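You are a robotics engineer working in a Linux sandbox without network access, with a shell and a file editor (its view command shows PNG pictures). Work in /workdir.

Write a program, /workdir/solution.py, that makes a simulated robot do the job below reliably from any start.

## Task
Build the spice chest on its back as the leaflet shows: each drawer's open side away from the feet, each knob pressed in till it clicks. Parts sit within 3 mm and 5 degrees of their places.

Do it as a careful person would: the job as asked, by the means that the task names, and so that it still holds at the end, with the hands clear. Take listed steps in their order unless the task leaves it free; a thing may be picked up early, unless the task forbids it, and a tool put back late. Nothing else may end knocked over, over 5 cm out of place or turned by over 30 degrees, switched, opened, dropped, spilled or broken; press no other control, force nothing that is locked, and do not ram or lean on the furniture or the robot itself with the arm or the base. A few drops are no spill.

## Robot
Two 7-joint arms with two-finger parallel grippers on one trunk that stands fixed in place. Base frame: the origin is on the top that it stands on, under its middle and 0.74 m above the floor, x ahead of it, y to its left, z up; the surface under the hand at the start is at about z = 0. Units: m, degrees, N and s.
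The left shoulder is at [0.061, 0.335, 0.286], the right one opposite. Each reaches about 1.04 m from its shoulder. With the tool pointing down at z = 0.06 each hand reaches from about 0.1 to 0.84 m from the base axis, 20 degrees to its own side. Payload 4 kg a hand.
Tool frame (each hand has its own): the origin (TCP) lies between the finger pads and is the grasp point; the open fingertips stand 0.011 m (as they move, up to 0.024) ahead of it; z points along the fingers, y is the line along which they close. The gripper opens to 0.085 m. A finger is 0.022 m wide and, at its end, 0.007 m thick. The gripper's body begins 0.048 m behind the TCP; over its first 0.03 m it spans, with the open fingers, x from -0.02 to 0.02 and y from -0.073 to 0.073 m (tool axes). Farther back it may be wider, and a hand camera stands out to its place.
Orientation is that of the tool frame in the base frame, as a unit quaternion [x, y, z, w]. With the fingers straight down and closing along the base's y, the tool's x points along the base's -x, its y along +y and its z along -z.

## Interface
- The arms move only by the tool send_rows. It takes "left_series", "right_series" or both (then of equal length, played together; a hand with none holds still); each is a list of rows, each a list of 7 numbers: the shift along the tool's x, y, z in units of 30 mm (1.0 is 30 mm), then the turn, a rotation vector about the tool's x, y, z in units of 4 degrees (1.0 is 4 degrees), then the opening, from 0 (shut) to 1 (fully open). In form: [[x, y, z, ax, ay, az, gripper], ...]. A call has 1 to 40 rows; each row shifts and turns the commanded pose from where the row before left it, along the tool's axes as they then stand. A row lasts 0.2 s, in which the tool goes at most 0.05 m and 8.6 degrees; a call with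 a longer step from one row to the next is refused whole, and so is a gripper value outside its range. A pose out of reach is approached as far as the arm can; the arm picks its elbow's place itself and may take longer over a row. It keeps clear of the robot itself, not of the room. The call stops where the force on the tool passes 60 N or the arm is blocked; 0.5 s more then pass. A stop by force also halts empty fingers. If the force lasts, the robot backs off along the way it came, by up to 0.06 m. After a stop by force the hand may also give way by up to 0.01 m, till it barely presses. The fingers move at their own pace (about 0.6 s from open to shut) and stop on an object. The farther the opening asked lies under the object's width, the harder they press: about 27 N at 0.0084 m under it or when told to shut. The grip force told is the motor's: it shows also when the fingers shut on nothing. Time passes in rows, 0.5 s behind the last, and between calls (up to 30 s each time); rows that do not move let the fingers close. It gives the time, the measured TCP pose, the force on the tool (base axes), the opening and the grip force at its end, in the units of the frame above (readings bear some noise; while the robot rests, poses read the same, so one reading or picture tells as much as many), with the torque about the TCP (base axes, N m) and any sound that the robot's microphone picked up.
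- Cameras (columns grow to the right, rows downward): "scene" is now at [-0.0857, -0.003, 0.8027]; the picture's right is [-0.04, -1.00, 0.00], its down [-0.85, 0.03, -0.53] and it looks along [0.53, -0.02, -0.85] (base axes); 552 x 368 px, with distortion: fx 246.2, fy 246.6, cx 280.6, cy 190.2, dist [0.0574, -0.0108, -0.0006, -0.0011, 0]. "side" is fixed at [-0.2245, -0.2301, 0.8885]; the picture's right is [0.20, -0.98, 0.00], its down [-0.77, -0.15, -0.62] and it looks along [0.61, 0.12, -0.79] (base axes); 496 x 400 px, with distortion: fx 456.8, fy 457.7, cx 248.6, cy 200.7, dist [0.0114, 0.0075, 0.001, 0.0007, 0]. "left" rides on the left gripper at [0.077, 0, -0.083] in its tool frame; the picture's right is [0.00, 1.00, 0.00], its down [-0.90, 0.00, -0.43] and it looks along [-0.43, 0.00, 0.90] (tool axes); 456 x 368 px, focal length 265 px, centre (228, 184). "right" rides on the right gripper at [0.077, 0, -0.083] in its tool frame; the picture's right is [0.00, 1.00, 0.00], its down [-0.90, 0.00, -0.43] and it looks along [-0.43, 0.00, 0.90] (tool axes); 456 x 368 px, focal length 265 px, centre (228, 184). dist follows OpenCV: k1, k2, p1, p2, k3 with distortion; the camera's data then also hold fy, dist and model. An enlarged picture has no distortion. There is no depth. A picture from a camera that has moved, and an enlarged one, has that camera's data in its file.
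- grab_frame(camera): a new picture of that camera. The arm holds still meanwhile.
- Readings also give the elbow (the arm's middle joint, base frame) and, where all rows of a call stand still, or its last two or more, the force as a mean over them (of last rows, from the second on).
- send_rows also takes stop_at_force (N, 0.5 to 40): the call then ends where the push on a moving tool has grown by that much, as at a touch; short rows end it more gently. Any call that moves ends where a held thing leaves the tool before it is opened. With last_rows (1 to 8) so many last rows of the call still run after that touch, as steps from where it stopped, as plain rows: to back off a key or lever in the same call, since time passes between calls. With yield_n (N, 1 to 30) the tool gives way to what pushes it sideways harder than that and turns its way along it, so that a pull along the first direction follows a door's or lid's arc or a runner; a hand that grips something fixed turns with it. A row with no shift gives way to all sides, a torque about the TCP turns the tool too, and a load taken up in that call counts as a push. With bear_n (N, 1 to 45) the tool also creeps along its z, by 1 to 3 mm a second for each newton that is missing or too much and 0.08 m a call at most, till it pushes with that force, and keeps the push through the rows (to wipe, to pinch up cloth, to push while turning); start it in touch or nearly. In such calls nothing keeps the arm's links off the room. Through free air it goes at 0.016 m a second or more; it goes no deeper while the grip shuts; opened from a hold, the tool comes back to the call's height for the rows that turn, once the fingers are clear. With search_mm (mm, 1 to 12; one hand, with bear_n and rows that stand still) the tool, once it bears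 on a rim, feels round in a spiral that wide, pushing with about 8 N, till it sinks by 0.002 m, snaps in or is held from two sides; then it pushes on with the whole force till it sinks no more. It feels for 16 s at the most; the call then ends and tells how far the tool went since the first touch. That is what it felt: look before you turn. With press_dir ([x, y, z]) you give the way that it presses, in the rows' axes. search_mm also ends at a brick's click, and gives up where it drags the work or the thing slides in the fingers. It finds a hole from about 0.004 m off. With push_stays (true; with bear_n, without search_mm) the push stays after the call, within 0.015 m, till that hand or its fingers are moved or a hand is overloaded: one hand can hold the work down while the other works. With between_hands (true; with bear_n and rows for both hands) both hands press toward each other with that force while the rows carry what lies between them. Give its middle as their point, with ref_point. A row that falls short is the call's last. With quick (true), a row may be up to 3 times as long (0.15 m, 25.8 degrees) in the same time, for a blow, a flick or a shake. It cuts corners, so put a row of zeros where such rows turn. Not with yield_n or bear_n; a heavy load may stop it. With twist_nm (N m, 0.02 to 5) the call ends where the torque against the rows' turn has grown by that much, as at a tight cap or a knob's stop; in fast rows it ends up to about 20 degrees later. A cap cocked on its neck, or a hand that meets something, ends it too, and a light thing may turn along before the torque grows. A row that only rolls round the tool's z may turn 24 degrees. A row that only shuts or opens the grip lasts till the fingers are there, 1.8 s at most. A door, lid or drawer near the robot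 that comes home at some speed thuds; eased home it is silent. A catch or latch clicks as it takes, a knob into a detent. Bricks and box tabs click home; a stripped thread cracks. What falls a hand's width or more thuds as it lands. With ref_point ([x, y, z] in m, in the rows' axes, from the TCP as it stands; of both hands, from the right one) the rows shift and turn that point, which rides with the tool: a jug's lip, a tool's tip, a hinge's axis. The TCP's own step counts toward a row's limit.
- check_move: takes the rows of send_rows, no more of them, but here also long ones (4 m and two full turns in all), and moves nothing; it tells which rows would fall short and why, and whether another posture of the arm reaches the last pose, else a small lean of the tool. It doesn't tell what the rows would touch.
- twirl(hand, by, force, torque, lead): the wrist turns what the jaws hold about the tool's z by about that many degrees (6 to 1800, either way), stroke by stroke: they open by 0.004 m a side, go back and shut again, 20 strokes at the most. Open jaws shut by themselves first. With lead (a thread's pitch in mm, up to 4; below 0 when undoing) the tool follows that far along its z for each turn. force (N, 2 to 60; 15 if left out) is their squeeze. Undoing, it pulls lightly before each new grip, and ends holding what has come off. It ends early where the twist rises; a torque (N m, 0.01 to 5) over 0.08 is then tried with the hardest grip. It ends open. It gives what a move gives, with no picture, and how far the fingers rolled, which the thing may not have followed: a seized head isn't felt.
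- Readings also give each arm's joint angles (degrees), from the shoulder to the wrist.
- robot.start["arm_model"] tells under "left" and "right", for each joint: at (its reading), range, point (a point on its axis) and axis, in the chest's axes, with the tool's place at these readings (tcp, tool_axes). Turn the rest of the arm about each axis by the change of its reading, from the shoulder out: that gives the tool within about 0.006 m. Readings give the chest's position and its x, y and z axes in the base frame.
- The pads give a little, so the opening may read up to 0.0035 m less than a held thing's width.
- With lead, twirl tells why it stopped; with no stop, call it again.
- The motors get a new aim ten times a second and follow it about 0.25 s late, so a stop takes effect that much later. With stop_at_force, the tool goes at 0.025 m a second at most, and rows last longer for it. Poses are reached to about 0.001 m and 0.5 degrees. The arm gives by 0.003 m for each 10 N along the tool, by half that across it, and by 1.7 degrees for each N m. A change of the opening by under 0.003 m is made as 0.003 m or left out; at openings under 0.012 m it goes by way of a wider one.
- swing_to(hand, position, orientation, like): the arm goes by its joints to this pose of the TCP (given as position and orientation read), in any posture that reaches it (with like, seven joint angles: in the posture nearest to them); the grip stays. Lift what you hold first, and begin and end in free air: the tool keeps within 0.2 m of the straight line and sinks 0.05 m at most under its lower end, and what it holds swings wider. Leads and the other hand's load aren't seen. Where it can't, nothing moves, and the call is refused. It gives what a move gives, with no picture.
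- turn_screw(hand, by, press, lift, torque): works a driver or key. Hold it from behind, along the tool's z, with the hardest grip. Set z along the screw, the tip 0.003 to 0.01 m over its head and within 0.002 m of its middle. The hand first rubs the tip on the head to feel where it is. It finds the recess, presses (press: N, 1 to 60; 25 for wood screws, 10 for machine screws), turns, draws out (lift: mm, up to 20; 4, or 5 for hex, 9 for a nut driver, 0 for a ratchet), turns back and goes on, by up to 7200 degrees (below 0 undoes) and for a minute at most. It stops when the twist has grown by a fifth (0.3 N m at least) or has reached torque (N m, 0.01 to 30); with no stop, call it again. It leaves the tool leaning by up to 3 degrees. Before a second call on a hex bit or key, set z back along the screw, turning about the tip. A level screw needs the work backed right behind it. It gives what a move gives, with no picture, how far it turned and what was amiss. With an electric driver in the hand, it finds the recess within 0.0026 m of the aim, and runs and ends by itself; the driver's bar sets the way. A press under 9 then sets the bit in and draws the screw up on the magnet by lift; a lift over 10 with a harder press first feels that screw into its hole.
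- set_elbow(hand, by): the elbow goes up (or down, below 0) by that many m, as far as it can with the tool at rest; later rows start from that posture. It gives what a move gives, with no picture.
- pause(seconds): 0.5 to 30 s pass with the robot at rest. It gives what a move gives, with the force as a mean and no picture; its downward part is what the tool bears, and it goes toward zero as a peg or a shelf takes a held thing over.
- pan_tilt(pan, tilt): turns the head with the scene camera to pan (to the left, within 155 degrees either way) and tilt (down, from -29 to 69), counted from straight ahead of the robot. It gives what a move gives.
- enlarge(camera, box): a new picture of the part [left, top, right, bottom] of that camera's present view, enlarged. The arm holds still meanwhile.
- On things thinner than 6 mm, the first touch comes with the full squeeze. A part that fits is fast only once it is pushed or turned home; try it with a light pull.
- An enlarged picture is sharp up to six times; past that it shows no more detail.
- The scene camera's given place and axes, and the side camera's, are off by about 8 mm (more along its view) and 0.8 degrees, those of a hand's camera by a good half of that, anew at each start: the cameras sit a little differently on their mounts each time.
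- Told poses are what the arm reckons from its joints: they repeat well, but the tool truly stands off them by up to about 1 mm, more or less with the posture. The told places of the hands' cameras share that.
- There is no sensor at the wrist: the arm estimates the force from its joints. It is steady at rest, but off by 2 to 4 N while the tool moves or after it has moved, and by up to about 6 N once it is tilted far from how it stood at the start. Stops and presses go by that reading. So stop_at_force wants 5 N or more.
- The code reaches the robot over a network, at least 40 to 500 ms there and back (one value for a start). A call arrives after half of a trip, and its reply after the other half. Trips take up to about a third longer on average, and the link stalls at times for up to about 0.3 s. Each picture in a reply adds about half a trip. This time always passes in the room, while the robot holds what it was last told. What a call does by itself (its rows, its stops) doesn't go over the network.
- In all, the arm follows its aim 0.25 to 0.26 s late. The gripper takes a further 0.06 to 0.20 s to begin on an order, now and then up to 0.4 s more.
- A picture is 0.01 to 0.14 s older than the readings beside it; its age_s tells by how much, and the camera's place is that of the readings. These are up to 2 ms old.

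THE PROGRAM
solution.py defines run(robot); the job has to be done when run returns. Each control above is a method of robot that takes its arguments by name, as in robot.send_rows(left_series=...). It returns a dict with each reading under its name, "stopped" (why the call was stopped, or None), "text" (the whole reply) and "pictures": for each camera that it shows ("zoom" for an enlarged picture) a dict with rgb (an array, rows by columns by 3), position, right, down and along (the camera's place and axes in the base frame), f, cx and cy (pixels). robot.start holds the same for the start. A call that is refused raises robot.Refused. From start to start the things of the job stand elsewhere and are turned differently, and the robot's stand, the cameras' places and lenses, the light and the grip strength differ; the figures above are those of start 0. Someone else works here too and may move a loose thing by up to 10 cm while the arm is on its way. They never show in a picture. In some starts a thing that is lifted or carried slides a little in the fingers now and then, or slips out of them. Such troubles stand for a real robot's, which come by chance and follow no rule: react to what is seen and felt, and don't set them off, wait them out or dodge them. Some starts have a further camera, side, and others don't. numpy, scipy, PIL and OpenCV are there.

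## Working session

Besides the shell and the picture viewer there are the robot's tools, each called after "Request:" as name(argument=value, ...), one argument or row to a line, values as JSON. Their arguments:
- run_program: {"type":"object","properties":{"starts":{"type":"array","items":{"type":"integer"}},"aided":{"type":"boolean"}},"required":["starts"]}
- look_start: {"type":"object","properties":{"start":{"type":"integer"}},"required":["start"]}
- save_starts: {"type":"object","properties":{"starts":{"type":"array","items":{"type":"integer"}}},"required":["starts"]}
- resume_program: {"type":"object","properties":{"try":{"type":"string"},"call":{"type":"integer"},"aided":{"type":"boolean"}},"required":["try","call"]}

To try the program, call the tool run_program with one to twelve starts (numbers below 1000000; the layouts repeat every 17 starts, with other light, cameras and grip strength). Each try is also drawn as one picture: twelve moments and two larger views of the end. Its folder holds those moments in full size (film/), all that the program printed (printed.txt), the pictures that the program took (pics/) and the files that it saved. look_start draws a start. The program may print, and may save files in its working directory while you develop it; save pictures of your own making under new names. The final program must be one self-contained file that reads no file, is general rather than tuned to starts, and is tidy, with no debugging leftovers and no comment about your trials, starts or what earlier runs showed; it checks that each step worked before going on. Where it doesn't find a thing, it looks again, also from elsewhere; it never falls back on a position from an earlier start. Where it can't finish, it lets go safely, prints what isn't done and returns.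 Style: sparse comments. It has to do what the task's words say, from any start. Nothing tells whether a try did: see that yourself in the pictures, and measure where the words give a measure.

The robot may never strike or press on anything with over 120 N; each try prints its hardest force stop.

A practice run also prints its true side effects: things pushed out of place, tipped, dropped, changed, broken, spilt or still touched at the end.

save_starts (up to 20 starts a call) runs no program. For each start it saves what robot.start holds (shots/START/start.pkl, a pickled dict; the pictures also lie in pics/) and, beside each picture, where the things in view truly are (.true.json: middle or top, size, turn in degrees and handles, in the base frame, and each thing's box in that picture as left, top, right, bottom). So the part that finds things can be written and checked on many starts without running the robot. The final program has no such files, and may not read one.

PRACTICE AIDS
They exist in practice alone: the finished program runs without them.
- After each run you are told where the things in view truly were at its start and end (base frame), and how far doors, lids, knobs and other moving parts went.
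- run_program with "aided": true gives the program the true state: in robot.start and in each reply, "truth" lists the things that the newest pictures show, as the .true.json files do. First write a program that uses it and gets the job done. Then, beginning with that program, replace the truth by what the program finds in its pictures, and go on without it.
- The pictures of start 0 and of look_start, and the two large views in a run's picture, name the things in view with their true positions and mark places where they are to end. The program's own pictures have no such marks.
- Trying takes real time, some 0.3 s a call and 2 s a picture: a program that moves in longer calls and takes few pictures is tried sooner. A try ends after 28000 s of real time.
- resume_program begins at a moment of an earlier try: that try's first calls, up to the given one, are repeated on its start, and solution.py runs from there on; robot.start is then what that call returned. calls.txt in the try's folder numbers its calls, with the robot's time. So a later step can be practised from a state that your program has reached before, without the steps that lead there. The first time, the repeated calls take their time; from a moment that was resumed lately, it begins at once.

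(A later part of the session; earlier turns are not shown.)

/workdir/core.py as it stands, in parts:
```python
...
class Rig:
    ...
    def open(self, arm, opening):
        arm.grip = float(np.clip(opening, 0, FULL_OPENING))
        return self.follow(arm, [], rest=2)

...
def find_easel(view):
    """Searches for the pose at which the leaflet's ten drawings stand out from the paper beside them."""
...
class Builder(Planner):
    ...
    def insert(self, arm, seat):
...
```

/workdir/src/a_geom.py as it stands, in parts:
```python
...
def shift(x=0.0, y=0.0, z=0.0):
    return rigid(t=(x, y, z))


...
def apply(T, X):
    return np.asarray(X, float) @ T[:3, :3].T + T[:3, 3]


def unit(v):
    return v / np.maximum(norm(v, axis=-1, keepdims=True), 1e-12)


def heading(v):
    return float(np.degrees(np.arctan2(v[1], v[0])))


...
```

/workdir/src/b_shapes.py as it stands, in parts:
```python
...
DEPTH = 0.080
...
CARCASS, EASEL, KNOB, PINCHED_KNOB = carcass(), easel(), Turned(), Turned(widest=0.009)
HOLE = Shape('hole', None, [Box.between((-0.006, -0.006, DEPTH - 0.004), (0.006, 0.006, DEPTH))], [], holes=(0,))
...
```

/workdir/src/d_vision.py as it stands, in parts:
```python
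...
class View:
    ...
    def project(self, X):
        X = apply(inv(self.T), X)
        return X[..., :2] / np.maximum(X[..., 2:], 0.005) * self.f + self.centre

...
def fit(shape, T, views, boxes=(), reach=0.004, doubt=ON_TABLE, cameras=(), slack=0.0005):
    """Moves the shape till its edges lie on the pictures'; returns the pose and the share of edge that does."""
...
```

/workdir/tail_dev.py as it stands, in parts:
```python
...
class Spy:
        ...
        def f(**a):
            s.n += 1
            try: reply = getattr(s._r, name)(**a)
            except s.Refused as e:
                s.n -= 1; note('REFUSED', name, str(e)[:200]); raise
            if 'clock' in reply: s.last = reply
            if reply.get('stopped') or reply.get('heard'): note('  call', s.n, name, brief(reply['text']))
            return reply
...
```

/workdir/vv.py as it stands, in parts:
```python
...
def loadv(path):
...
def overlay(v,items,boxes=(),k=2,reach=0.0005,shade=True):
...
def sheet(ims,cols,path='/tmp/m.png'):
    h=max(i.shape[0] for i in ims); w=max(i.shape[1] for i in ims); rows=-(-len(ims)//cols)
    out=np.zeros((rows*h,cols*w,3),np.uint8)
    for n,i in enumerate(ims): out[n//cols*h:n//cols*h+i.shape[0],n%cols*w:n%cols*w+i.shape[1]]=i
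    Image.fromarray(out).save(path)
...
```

Request:
run_program(
  starts=[7,2,0,9],
  aided=true,
)

```text
start 7: the program ran to its end; ended at 588 s after 264 calls; force stops 0; side effects: sc knob3 is still touched; picture: runs/012_start7/film.png
truly, at the start (base frame, m): spice chest carcass middle [0.314, -0.033, 0.047], turned -96.0 degrees; single groove shelf middle [0.343, 0.199, 0.046], turned -80.0 degrees; double groove shelf middle [0.384, 0.207, 0.046], turned -80.0 degrees; wide divider middle [0.293, 0.237, 0.046], turned -80.0 degrees; narrow divider middle [0.309, 0.148, 0.046], turned -80.0 degrees; long drawer box middle [0.511, -0.359, 0.04], turned 116.0 degrees; deep drawer box middle [0.2, -0.193, 0.04], turned 14.0 degrees; deep drawer box middle [0.365, -0.196, 0.04], turned 11.0 degrees; shallow drawer box middle [0.39, -0.315, 0.04], turned -95.0 degrees; shallow drawer box middle [0.322, -0.405, 0.04], turned 98.0 degrees; turned walnut knob middle [0.133, 0.302, 0.008], turned 130.0 degrees; turned walnut knob middle [0.479, 0.132, 0.008], turned -10.0 degrees; turned walnut knob middle [0.104, 0.015, 0.008], turned 158.0 degrees; turned walnut knob middle [0.446, 0.163, 0.008], turned -177.0 degrees; turned walnut knob middle [0.149, 0.228, 0.008], turned 68.0 degrees; turned walnut knob middle [0.106, 0.193, 0.008], turned -154.0 degrees
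truly, at the end (base frame, m): spice chest carcass middle [0.314, -0.033, 0.047], turned -96.0 degrees; single groove shelf middle [0.301, -0.031, 0.046], turned -96.0 degrees; double groove shelf middle [0.353, -0.036, 0.046], turned -96.0 degrees; wide divider middle [0.327, -0.034, 0.046], turned -6.0 degrees; narrow divider middle [0.375, -0.038, 0.046], turned -6.0 degrees; long drawer box middle [0.272, -0.028, 0.046], turned -96.0 degrees; deep drawer box middle [0.323, -0.077, 0.046], turned -96.0 degrees; deep drawer box middle [0.331, 0.009, 0.046], turned -96.0 degrees; shallow drawer box middle [0.379, 0.005, 0.046], turned -96.0 degrees; shallow drawer box middle [0.37, -0.081, 0.046], turned -96.0 degrees; turned walnut knob middle [0.133, 0.302, 0.008], turned 130.0 degrees; turned walnut knob middle [0.479, 0.132, 0.008], turned -10.0 degrees; turned walnut knob middle [0.278, 0.015, 0.11], turned 17.0 degrees; turned walnut knob middle [0.446, 0.163, 0.008], turned -177.0 degrees; turned walnut knob middle [0.149, 0.228, 0.008], turned 68.0 degrees; turned walnut knob middle [0.106, 0.193, 0.008], turned -154.0 degrees

    hole = self.gauge_hole(arm, hole, views)
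  File "solution.py", line 1497, in gauge_hole
    raise Trouble('a hole is not where it should be')
<run_path>.Trouble: a hole is not where it should be

clock 587.8 calls 264 pictures 48

start 2: the program ran to its end; ended at 211 s after 79 calls; force stops 0; side effects: sc shelf1 is still touched; picture: runs/012_start2/film.png
truly, at the start (base frame, m): spice chest carcass middle [0.207, 0.16, 0.047], turned 7.0 degrees; single groove shelf middle [0.435, 0.497, 0.046], turned -82.0 degrees; double groove shelf middle [0.477, 0.502, 0.046], turned -82.0 degrees; wide divider middle [0.387, 0.536, 0.046], turned -82.0 degrees; narrow divider middle [0.399, 0.447, 0.046], turned -82.0 degrees; long drawer box middle [0.175, -0.058, 0.04], turned -104.0 degrees; deep drawer box middle [0.41, 0.113, 0.04], turned 93.0 degrees; deep drawer box middle [0.288, -0.04, 0.04], turned -69.0 degrees; shallow drawer box middle [0.438, -0.05, 0.04], turned 11.0 degrees; shallow drawer box middle [0.375, -0.21, 0.04], turned -78.0 degrees; turned walnut knob middle [0.157, 0.543, 0.008], turned 94.0 degrees; turned walnut knob middle [0.239, 0.361, 0.008], turned -5.0 degrees; turned walnut knob middle [0.385, 0.303, 0.008], turned -56.0 degrees; turned walnut knob middle [0.105, 0.511, 0.008], turned 74.0 degrees; turned walnut knob middle [0.122, 0.423, 0.008], turned -37.0 degrees; turned walnut knob middle [0.377, 0.357, 0.008], turned 131.0 degrees
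truly, at the end (base frame, m): spice chest carcass middle [0.185, 0.163, 0.047], turned 8.0 degrees; single groove shelf middle [0.199, 0.152, 0.129], turned 9.0 degrees; double groove shelf middle [0.477, 0.502, 0.046], turned -82.0 degrees; wide divider middle [0.387, 0.536, 0.046], turned -82.0 degrees; narrow divider middle [0.399, 0.447, 0.046], turned -82.0 degrees; long drawer box middle [0.175, -0.058, 0.04], turned -104.0 degrees; deep drawer box middle [0.41, 0.113, 0.04], turned 93.0 degrees; deep drawer box middle [0.288, -0.04, 0.04], turned -69.0 degrees; shallow drawer box middle [0.438, -0.05, 0.04], turned 11.0 degrees; shallow drawer box middle [0.375, -0.21, 0.04], turned -78.0 degrees; turned walnut knob middle [0.157, 0.543, 0.008], turned 94.0 degrees; turned walnut knob middle [0.239, 0.361, 0.008], turned -5.0 degrees; turned walnut knob middle [0.385, 0.303, 0.008], turned -56.0 degrees; turned walnut knob middle [0.105, 0.511, 0.008], turned 74.0 degrees; turned walnut knob middle [0.122, 0.423, 0.008], turned -37.0 degrees; turned walnut knob middle [0.377, 0.357, 0.008], turned 131.0 degrees
elf.slide_in)(arm, seat)
    ~~~~~~~~~~~~~~~~~~~~~~~~~~~~~~~~~~~~~~~~~~~~~~~~~~~~~~~~~^^^^^^^^^^^
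  File "solution.py", line 1489, in slide_in
    raise Trouble('blocked')
<run_path>.Trouble: blocked

clock 210.5 calls 79 pictures 23

start 0: the program ran to its end; ended at 92 s after 36 calls; force stops 1, the hardest at 62 N; side effects: sc knob block was pushed out of place; picture: runs/012_start0/film.png
truly, at the start (base frame, m): spice chest carcass middle [0.444, 0.035, 0.047], turned 84.0 degrees; single groove shelf middle [0.176, 0.049, 0.046], turned 5.0 degrees; double groove shelf middle [0.172, 0.091, 0.046], turned 5.0 degrees; wide divider middle [0.135, 0.003, 0.046], turned 5.0 degrees; narrow divider middle [0.225, 0.012, 0.046], turned 5.0 degrees; long drawer box middle [0.807, 0.195, 0.04], turned -110.0 degrees; deep drawer box middle [0.681, -0.026, 0.04], turned 61.0 degrees; deep drawer box middle [0.819, -0.051, 0.04], turned 167.0 degrees; shallow drawer box middle [0.641, 0.07, 0.04], turned -178.0 degrees; shallow drawer box middle [0.655, -0.161, 0.04], turned -10.0 degrees; turned walnut knob middle [0.327, -0.124, 0.008], turned -148.0 degrees; turned walnut knob middle [0.136, -0.179, 0.008], turned -98.0 degrees; turned walnut knob middle [0.404, -0.197, 0.008], turned -27.0 degrees; turned walnut knob middle [0.286, -0.066, 0.008], turned -134.0 degrees; turned walnut knob middle [0.222, 0.157, 0.008], turned -122.0 degrees; turned walnut knob middle [0.096, -0.159, 0.008], turned -6.0 degrees
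truly, at the end (base frame, m): spice chest carcass middle [0.361, -0.07, 0.047], turned 52.0 degrees; single groove shelf middle [0.176, 0.049, 0.046], turned 5.0 degrees; double groove shelf middle [0.172, 0.091, 0.046], turned 5.0 degrees; wide divider middle [0.135, 0.003, 0.046], turned 5.0 degrees; narrow divider middle [0.225, 0.012, 0.046], turned 5.0 degrees; long drawer box middle [0.807, 0.195, 0.04], turned -110.0 degrees; deep drawer box middle [0.681, -0.026, 0.04], turned 61.0 degrees; deep drawer box middle [0.819, -0.051, 0.04], turned 167.0 degrees; shallow drawer box middle [0.649, 0.053, 0.04], turned -154.0 degrees; shallow drawer box middle [0.655, -0.161, 0.04], turned -10.0 degrees; turned walnut knob middle [0.288, -0.173, 0.008], turned -86.0 degrees; turned walnut knob middle [0.136, -0.179, 0.008], turned -98.0 degrees; turned walnut knob middle [0.432, -0.209, 0.008], turned -170.0 degrees; turned walnut knob middle [0.22, -0.058, 0.009], turned 10.0 degrees; turned walnut knob middle [0.222, 0.157, 0.008], turned -122.0 degrees; turned walnut knob middle [0.096, -0.159, 0.008], turned -6.0 degrees
th>.Trouble: the left arm was stopped: stopped in row 38 (left hand): the force on the tool passed its limit at 62 N (the readings are from after the stop); the commanded pose is now the measured one

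clock 92.4 calls 36 pictures 12

start 9: the program ran to its end; ended at 288 s after 142 calls; force stops 0; side effects: none; picture: runs/012_start9/film.png
truly, at the start (base frame, m): spice chest carcass middle [0.564, -0.091, 0.047], turned 93.0 degrees; single groove shelf middle [0.258, -0.028, 0.046], turned -1.0 degrees; double groove shelf middle [0.259, 0.014, 0.046], turned -1.0 degrees; wide divider middle [0.212, -0.069, 0.046], turned -1.0 degrees; narrow divider middle [0.302, -0.07, 0.046], turned -1.0 degrees; long drawer box middle [0.754, -0.159, 0.04], turned -94.0 degrees; deep drawer box middle [0.409, 0.097, 0.04], turned 177.0 degrees; deep drawer box middle [0.896, -0.094, 0.04], turned -35.0 degrees; shallow drawer box middle [0.747, 0.004, 0.04], turned 132.0 degrees; shallow drawer box middle [0.889, 0.082, 0.04], turned 102.0 degrees; turned walnut knob middle [0.36, -0.146, 0.008], turned -149.0 degrees; turned walnut knob middle [0.386, -0.26, 0.008], turned -53.0 degrees; turned walnut knob middle [0.373, -0.196, 0.008], turned -30.0 degrees; turned walnut knob middle [0.406, -0.238, 0.008], turned 86.0 degrees; turned walnut knob middle [0.381, 0.046, 0.008], turned 95.0 degrees; turned walnut knob middle [0.607, -0.252, 0.008], turned 121.0 degrees
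truly, at the end (base frame, m): spice chest carcass middle [0.553, -0.112, 0.047], turned 86.0 degrees; single groove shelf middle [0.567, -0.113, 0.046], turned 86.0 degrees; double groove shelf middle [0.514, -0.109, 0.046], turned 86.0 degrees; wide divider middle [0.54, -0.111, 0.046], turned -4.0 degrees; narrow divider middle [0.492, -0.108, 0.046], turned 177.0 degrees; long drawer box middle [0.754, -0.159, 0.04], turned -94.0 degrees; deep drawer box middle [0.386, 0.04, 0.04], turned 163.0 degrees; deep drawer box middle [0.896, -0.094, 0.04], turned -35.0 degrees; shallow drawer box middle [0.746, -0.054, 0.04], turned -167.0 degrees; shallow drawer box middle [0.889, 0.082, 0.04], turned 102.0 degrees; turned walnut knob middle [0.36, -0.146, 0.008], turned -149.0 degrees; turned walnut knob middle [0.386, -0.26, 0.008], turned -53.0 degrees; turned walnut knob middle [0.373, -0.196, 0.008], turned -30.0 degrees; turned walnut knob middle [0.406, -0.238, 0.008], turned 86.0 degrees; turned walnut knob middle [0.359, 0.01, 0.008], turned 9.0 degrees; turned walnut knob middle [0.607, -0.252, 0.008], turned 121.0 degrees
^^^
  File "solution.py", line 1225, in tell_drawer
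    raise Trouble(f'the open side of a {drawer.shape.name} is not to be seen')
<run_path>.Trouble: the open side of a long drawer is not to be seen

clock 288.0 calls 142 pictures 31
```

```bash
cd /workdir && for s in 0 2 9; do echo == $s; cut -c1-200 runs/012_start$s/log.txt | grep -v "^ *[~^]" | tail -42; done; echo == 7; grep -v "^ *[~^]" runs/012_start7/log.txt | tail -28 | cut -c1-160 | head -14
```

```text
== 0
  call 36 send_rows stops so far: 1, the hardest at 62 N stopped in row 38 (left hand): the force on the tool passed its limit at 62 N (the readings are from after the stop)
Traceback (most recent call last):
  File "solution.py", line 1657, in run
    b.build()
  File "solution.py", line 1580, in build
    self.take_stock()
  File "solution.py", line 1228, in take_stock
    views = self.begin()
  File "solution.py", line 1111, in begin
    views += self.circle(arm)
  File "solution.py", line 1130, in circle
    self.travel(arm, min(sum(options, []), key=misfit))
  File "solution.py", line 866, in travel
    self.sweep(arm, across)
  File "solution.py", line 855, in sweep
    raise Trouble(f'the {arm.name} arm was stopped: {reply["stopped"]}')
<run_path>.Trouble: the left arm was stopped: stopped in row 38 (left hand): the force on the tool passed its limit at 62 N (the readings are from after the stop); the commanded pose is now the measur
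calibration [array([0., 0., 0., 0., 0., 0.]), array([ 1.1 , -0.5 , -3.12,  0.05, -0.14, -0.21]), array([0., 0., 0., 0., 0., 0.])]
== 2
[54 159s] groove 1 0.8571 0.0335
[54 159s] step 0
[54 159s] plan single groove shelf left 0.0 False
[59 179s] sight 0.8833 [ 1.18 -0.83 -0.08 -0.01 -0.01 -0.02]
[64 188s] grip 0.0079 0.008 [ 0.46  0.34  0.59  0.18 -0.16 -0.28]
[73 201s] hold 0.3614 [-0.43  0.51 -0.15  0.01 -0.16 -0.03]
[73 201s] chest 0.5929 [207.62 166.28  -0.2 ] 8.3466
[77 206s] above single groove shelf [ 9.35  8.05 79.  ] -5.0 34
  call 78 send_rows stopped in row 8 (left hand): the force on the tool changed by as much as was asked; the commanded pose now lies on the row's line, as far along as the tool got
[78 209s] down 0.0 [-3.77  3.7  58.95] [5.1 0.5 0.1]
Traceback (most recent call last):
  File "solution.py", line 1657, in run
    b.build()
  File "solution.py", line 1581, in build
    self.finish(0)
  File "solution.py", line 1587, in finish
    self.install(shape, seat)
  File "solution.py", line 1573, in install
    return self.insert(arm, seat)
  File "solution.py", line 1531, in insert
    (self.press_in if thing.shape is KNOB else self.slide_in)(arm, seat)
  File "solution.py", line 1489, in slide_in
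    raise Trouble('blocked')
<run_path>.Trouble: blocked
calibration [array([ 1.19,  3.02, -4.1 , -0.22, -0.13, -0.24]), array([ 0.31,  1.86,  1.12, -0.3 ,  0.05, -0.19]), array([-0.79,  1.08, 10.62,  0.78, -0.72, -0.14])]
== 9
[80 185s] step 1
[80 185s] plan double groove shelf left 0.0 False
[83 190s] sight 0.8713 [ 1.68  0.26 -0.01 -0.01  0.    0.08]
[86 195s] grip 0.008 0.008 [ 0.3   0.23  0.39 -0.24 -0.23  0.16]
[90 202s] hold 0.9479 [-0.62 -0.06  0.41 -0.03  0.53  0.04]
[90 202s] chest 0.9786 [ 552.39 -112.53    0.63] 86.2812
[94 205s] above double groove shelf [ -0.73   0.54 126.  ] 0.0 0
[95 210s] down 0.0 [ 0.54  0.76 -0.22] [1.2 1.9 6.2]
[98 212s] done double groove shelf [-0.66 -0.45 40.  ] 0.0 0
[98 212s] step 2
[98 212s] plan wide divider left 0.0 False
[102 220s] sight 0.9023 [-0.06  0.11 -0.02  0.   -0.   -0.35]
[107 227s] grip 0.008 0.008 [ 0.07 -0.32 -0.09 -0.    0.22  0.2 ]
[111 232s] hold 0.8729 [-0.5   0.16 -0.49 -0.08  0.16 -0.51]
[111 232s] chest 0.9926 [ 552.61 -112.64    0.37] 86.2588
[115 236s] above wide divider [ -0.44   0.09 126.  ] 1.0 0
[116 241s] down 0.0 [ 0.15  0.42 -0.55] [0.4 1.  6.9]
[119 243s] done wide divider [-0.44  0.09 40.  ] 1.0 0
[119 243s] step 3
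[119 243s] plan narrow divider left 0.0 False
[123 254s] sight 0.9313 [-0.4  -0.34 -0.04  0.    0.01 -0.44]
[128 261s] grip 0.008 0.008 [ 0.1   0.29 -0.12 -0.11  0.11  0.18]
[132 270s] hold 0.8537 [ 0.5  -0.13 -0.56  0.02  0.07 -0.28]
[132 270s] chest 1.0 [ 552.33 -112.72    0.22] 86.2413
[134 272s] above narrow divider [  0.36   1.26 126.  ] 1.0 0
[135 277s] down 0.0 [-0.05  0.23 -0.87] [0.5 3.  7.9]
[138 280s] done narrow divider [ 0.43  0.26 40.  ] 1.0 0
[138 280s] step 4
[142 288s] hollow long drawer -1 0.961 0.064
Traceback (most recent call last):
  File "solution.py", line 1657, in run
    b.build()
  File "solution.py", line 1581, in build
    self.finish(0)
  File "solution.py", line 1587, in finish
    self.install(shape, seat)
  File "solution.py", line 1564, in install
    if not self.tell_drawer(thing):
  File "solution.py", line 1225, in tell_drawer
    raise Trouble(f'the open side of a {drawer.shape.name} is not to be seen')
<run_path>.Trouble: the open side of a long drawer is not to be seen
calibration [array([-0.87, -6.39,  5.22, -0.01,  0.11,  0.09]), array([ 3.79, -3.34, -5.94, -0.04,  0.48,  0.11]), array([ 5.65,  1.24,  1.71, -0.46,  0.97,  0.93])]
== 7
[241 543s] above shallow drawer box [ -2.51   0.11 125.  ] 0.0 0
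[242 548s] down 0.018 [-0.22 -0.6  19.07] [ 0.7 -3.4  1.6]
[245 551s] done shallow drawer box [-1.52  0.21 40.  ] 0.0 0
[245 551s] step 9
[245 551s] plan knob right 2.1333 False
[250 562s] sight 1.0 [-0.35 -0.63 -0.71  0.28 -0.28  0.28]
[255 571s] grip 0.0196 0.02 [-0.01  0.35  0.2   0.1   0.02  0.28]
[260 584s] hold 0.9926 [-0.08 -0.05 -0.14  0.28 -0.19  0.  ]
[261 584s] hole 1.0 [ 1.5  -0.82  0.58] [277.23  15.87  86.68]
[264 588s] hold 0.9853 [-0.13 -0.01  0.    0.05  0.01  0.  ]
[264 588s] hole 0.55 [0.25 0.13 0.23] [277.49  16.    86.92]
Traceback (most recent call last):
  File "solution.py", line 1657, in run
    b.build()
```

View /workdir/runs/012_start0/film.png

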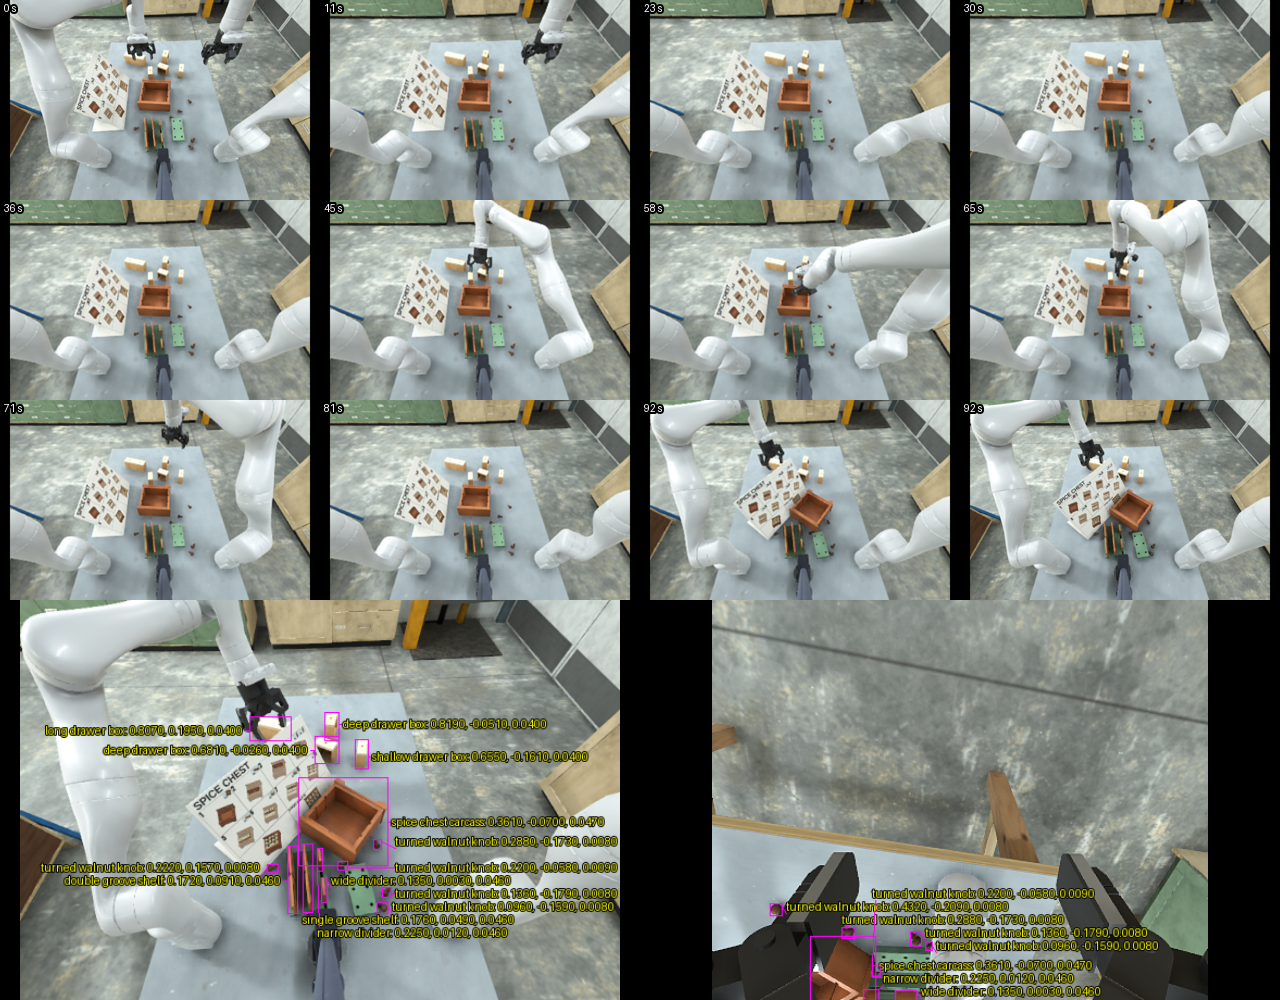

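```bash
cd /workdir && cat > /tmp/a.py <<'E'
import sys; sys.path.insert(0,'/workdir')
from vv import *
ims=[]
for r in ('012_start0','012_start9','012_start2'):
    d,c,V=loadv('runs/'+r)
    E=d['things'][0][1]; print(r,E[:3,3].round(3),round(heading(E[:3,0])),find_easel(V[0])[1])
    ims.append(overlay(V[0],[(EASEL,E),(CARCASS,d['things'][1][1])],k=1,reach=0.004))
    fs=sorted(glob.glob(f'runs/{r}/film/*'))
for r,ids in (('012_start9',(2,3,4,5,6,7)),):
    fs=sorted(glob.glob(f'runs/{r}/film/*')); print([f.split('/')[-1] for f in fs])
    ims+=[np.array(Image.open(fs[i]).convert('RGB').resize((552,368))) for i in ids]
sheet(ims,3)
E
python /tmp/a.py; tail -8 runs/012_start0/calls.txt | cut -c1-200
```

```text
012_start0 [ 0.459  0.237 -0.   ] 91 0.9781097
012_start9 [ 0.592  0.185 -0.   ] 92 0.92712057
012_start2 [0.526 0.233 0.001] 0 0.9933628
['00_0s.png', '01_24s.png', '02_46s.png', '03_59s.png', '04_91s.png', '05_103s.png', '06_134s.png', '07_159s.png', '08_192s.png', '09_216s.png', '10_270s.png', '11_288s.png']
29 66.8 s enlarge
30 71.0 s send_rows
31 71.1 s grab_frame
32 75.1 s send_rows
33 75.2 s grab_frame
34 81.2 s send_rows
35 84.3 s swing_to
36 92.4 s send_rows
```

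View /tmp/m.png

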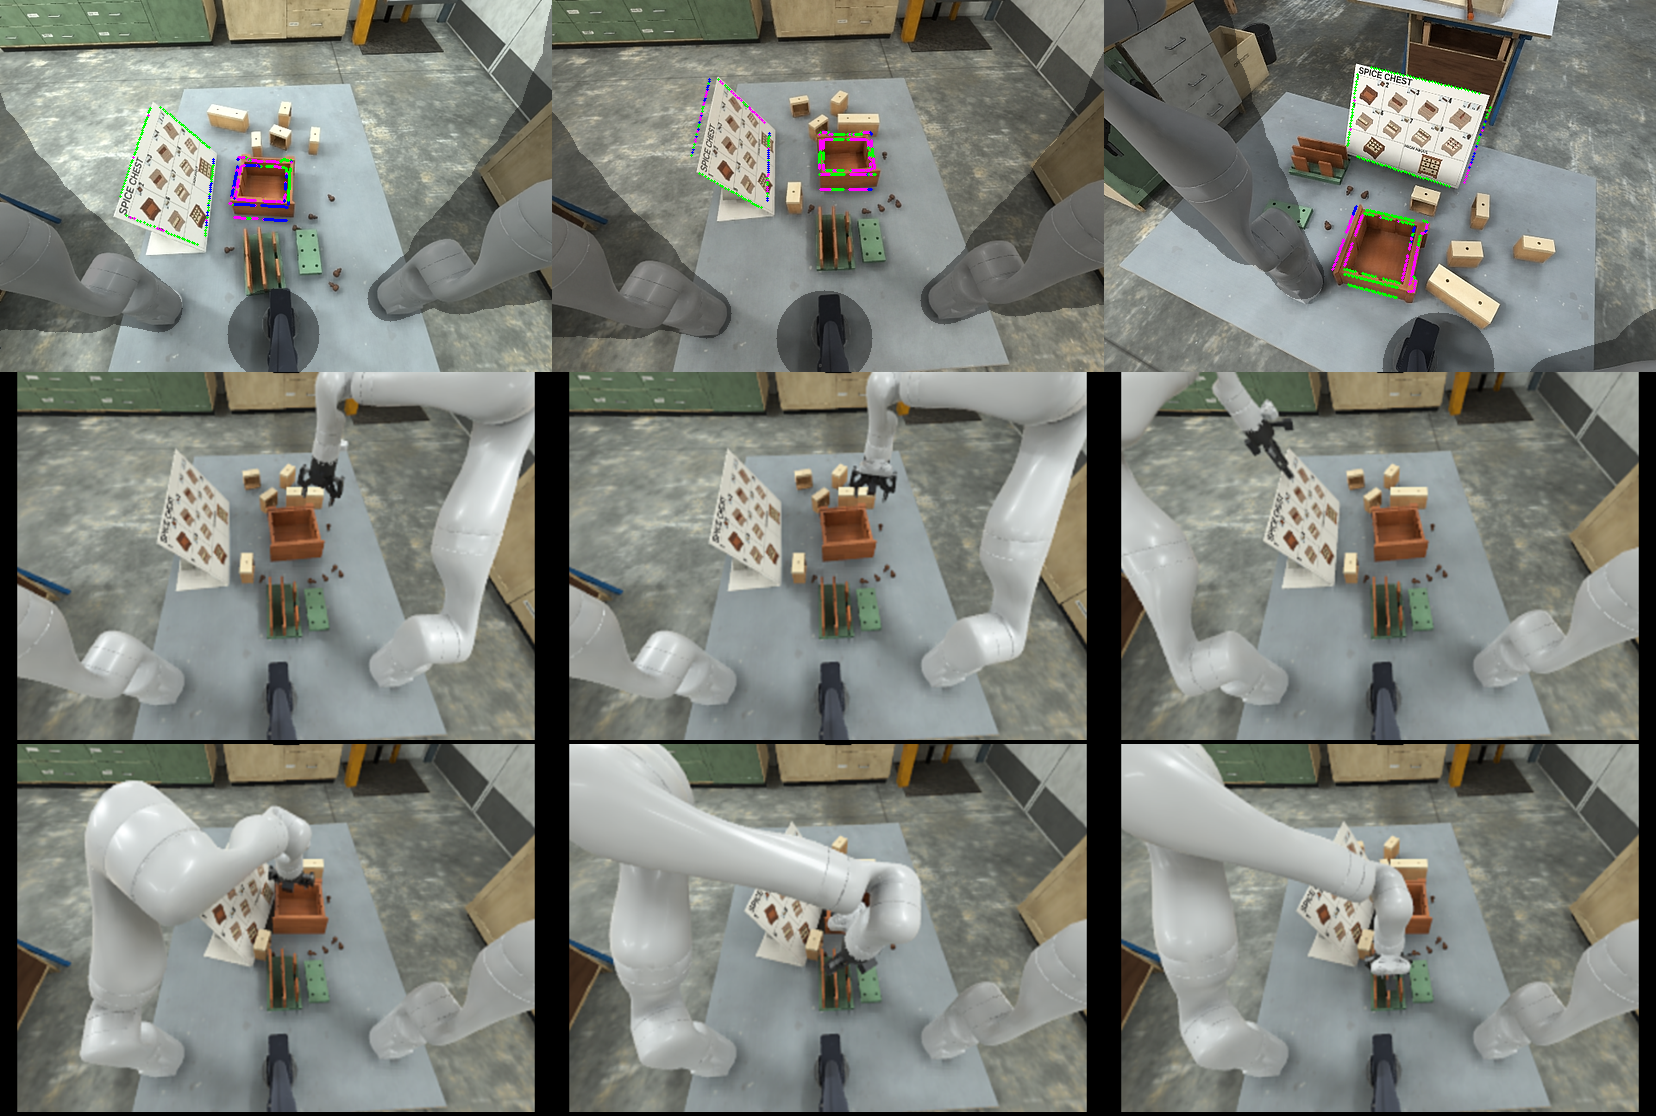

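```bash
cd /workdir && cat > /tmp/a.py <<'E'
import sys; sys.path.insert(0,'/workdir')
from vv import *
d,c,V=loadv('runs/012_start2')
fs=sorted(glob.glob(f'runs/012_start2/film/*')); print([f.split('/')[-1] for f in fs])
ims=[v.rgb for v in V[-2:]]+[np.array(Image.open(f).convert('RGB').resize((456,304))) for f in fs[-3:]]
d,c,V=loadv('runs/012_start7')
ims+=[V[-1].rgb]
sheet(ims,3)
E
python /tmp/a.py; tail -22 runs/012_start2/calls.txt | tr '\n' ';'; ls runs/012_start2/pics | tail
```

```text
['00_0s.png', '01_14s.png', '02_28s.png', '03_55s.png', '04_72s.png', '05_87s.png', '06_106s.png', '07_121s.png', '08_134s.png', '09_170s.png', '10_194s.png', '11_211s.png']
58 178.7 s send_rows;59 179.0 s enlarge;60 180.8 s send_rows;61 182.1 s send_rows;62 183.3 s send_rows;63 186.0 s send_rows;64 187.7 s send_rows;65 189.1 s send_rows;66 193.9 s send_rows;67 195.1 s send_rows;68 196.4 s send_rows;69 197.7 s send_rows;70 199.0 s send_rows;71 200.3 s send_rows;72 201.3 s send_rows;73 201.7 s grab_frame;74 203.3 s send_rows;75 204.5 s send_rows;76 205.8 s send_rows;77 206.2 s grab_frame;78 208.8 s send_rows;79 210.5 s send_rows;069_left.json
069_left.png
073_zoom.json
073_zoom.png
079_zoom.json
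079_zoom.png
095_left.json
095_left.png
100_left.json
100_left.png
```

View /tmp/m.png

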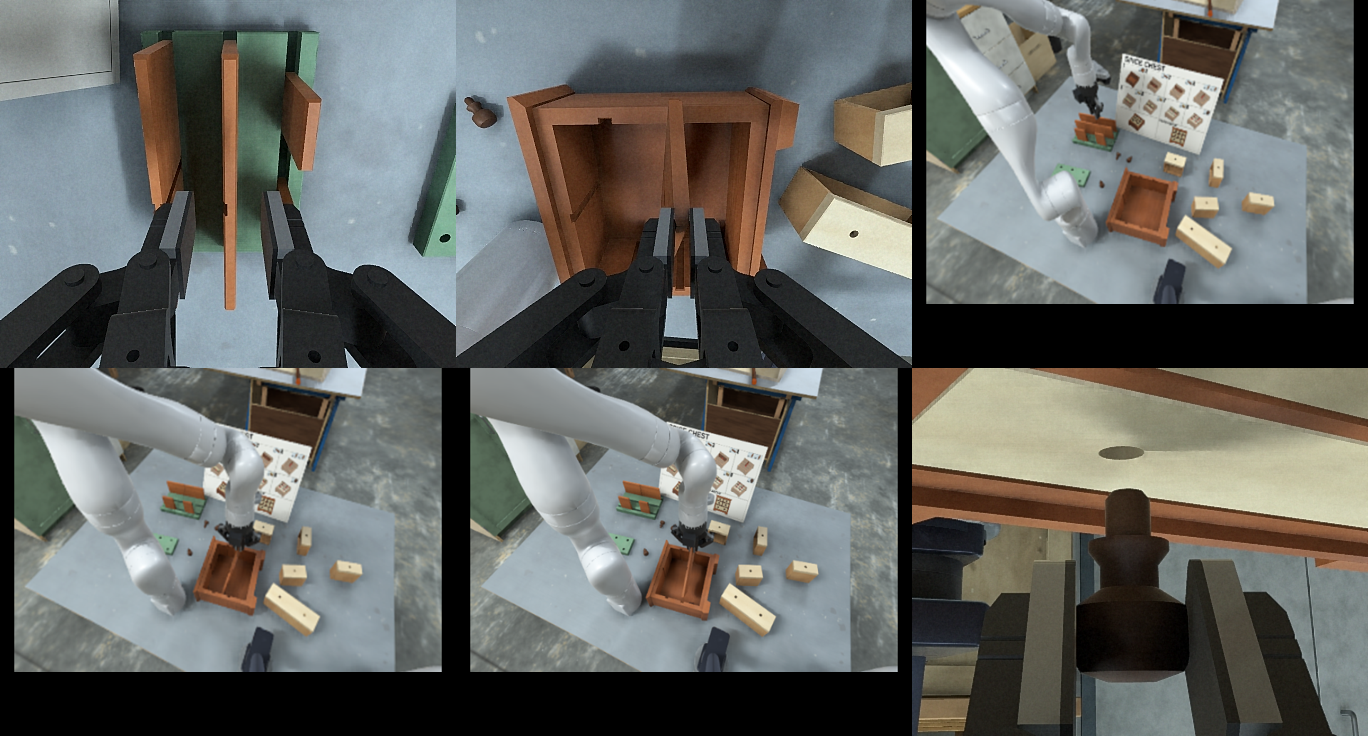

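```bash
cd /workdir && cat > /tmp/a.py <<'E'
import sys; sys.path.insert(0,'/workdir')
from vv import *
d,c,V=loadv('runs/012_start7')
v0,v1=V[-2:]
for views in ([v0],[v1],[v0,v1]):
    T=shift(0.27723,0.01587,0.00668)
    T,sh=fit(HOLE,T,views,(),0.0015,(0.005,0.005,0.0007,1e-5,1e-5,1e-5),slack=0.0003); print(T[:3,3]*1000,sh)
ims=[]
for v in (v0,v1):
    im=overlay(v,[(HOLE,T)],k=4); p=(v.project(apply(T,(0,0,DEPTH)))*4).astype(int); ims.append(im[max(p[1]-150,0):p[1]+150,p[0]-200:p[0]+200]); print(v.f, unit(v.T[:3,3]-apply(T,(0,0,DEPTH))))
sheet(ims,2)
E
python /tmp/a.py
```

```text
[277.44936385  15.98091464   6.88271491] 1.0
[277.31210117  16.18190151   5.81095923] 1.0
[277.47433879  15.99395427   6.90563793] 0.5583333333333333
1314.5 [0.68726212 0.36205152 0.6297535 ]
780.2 [0.84983461 0.43797546 0.29318704]
```

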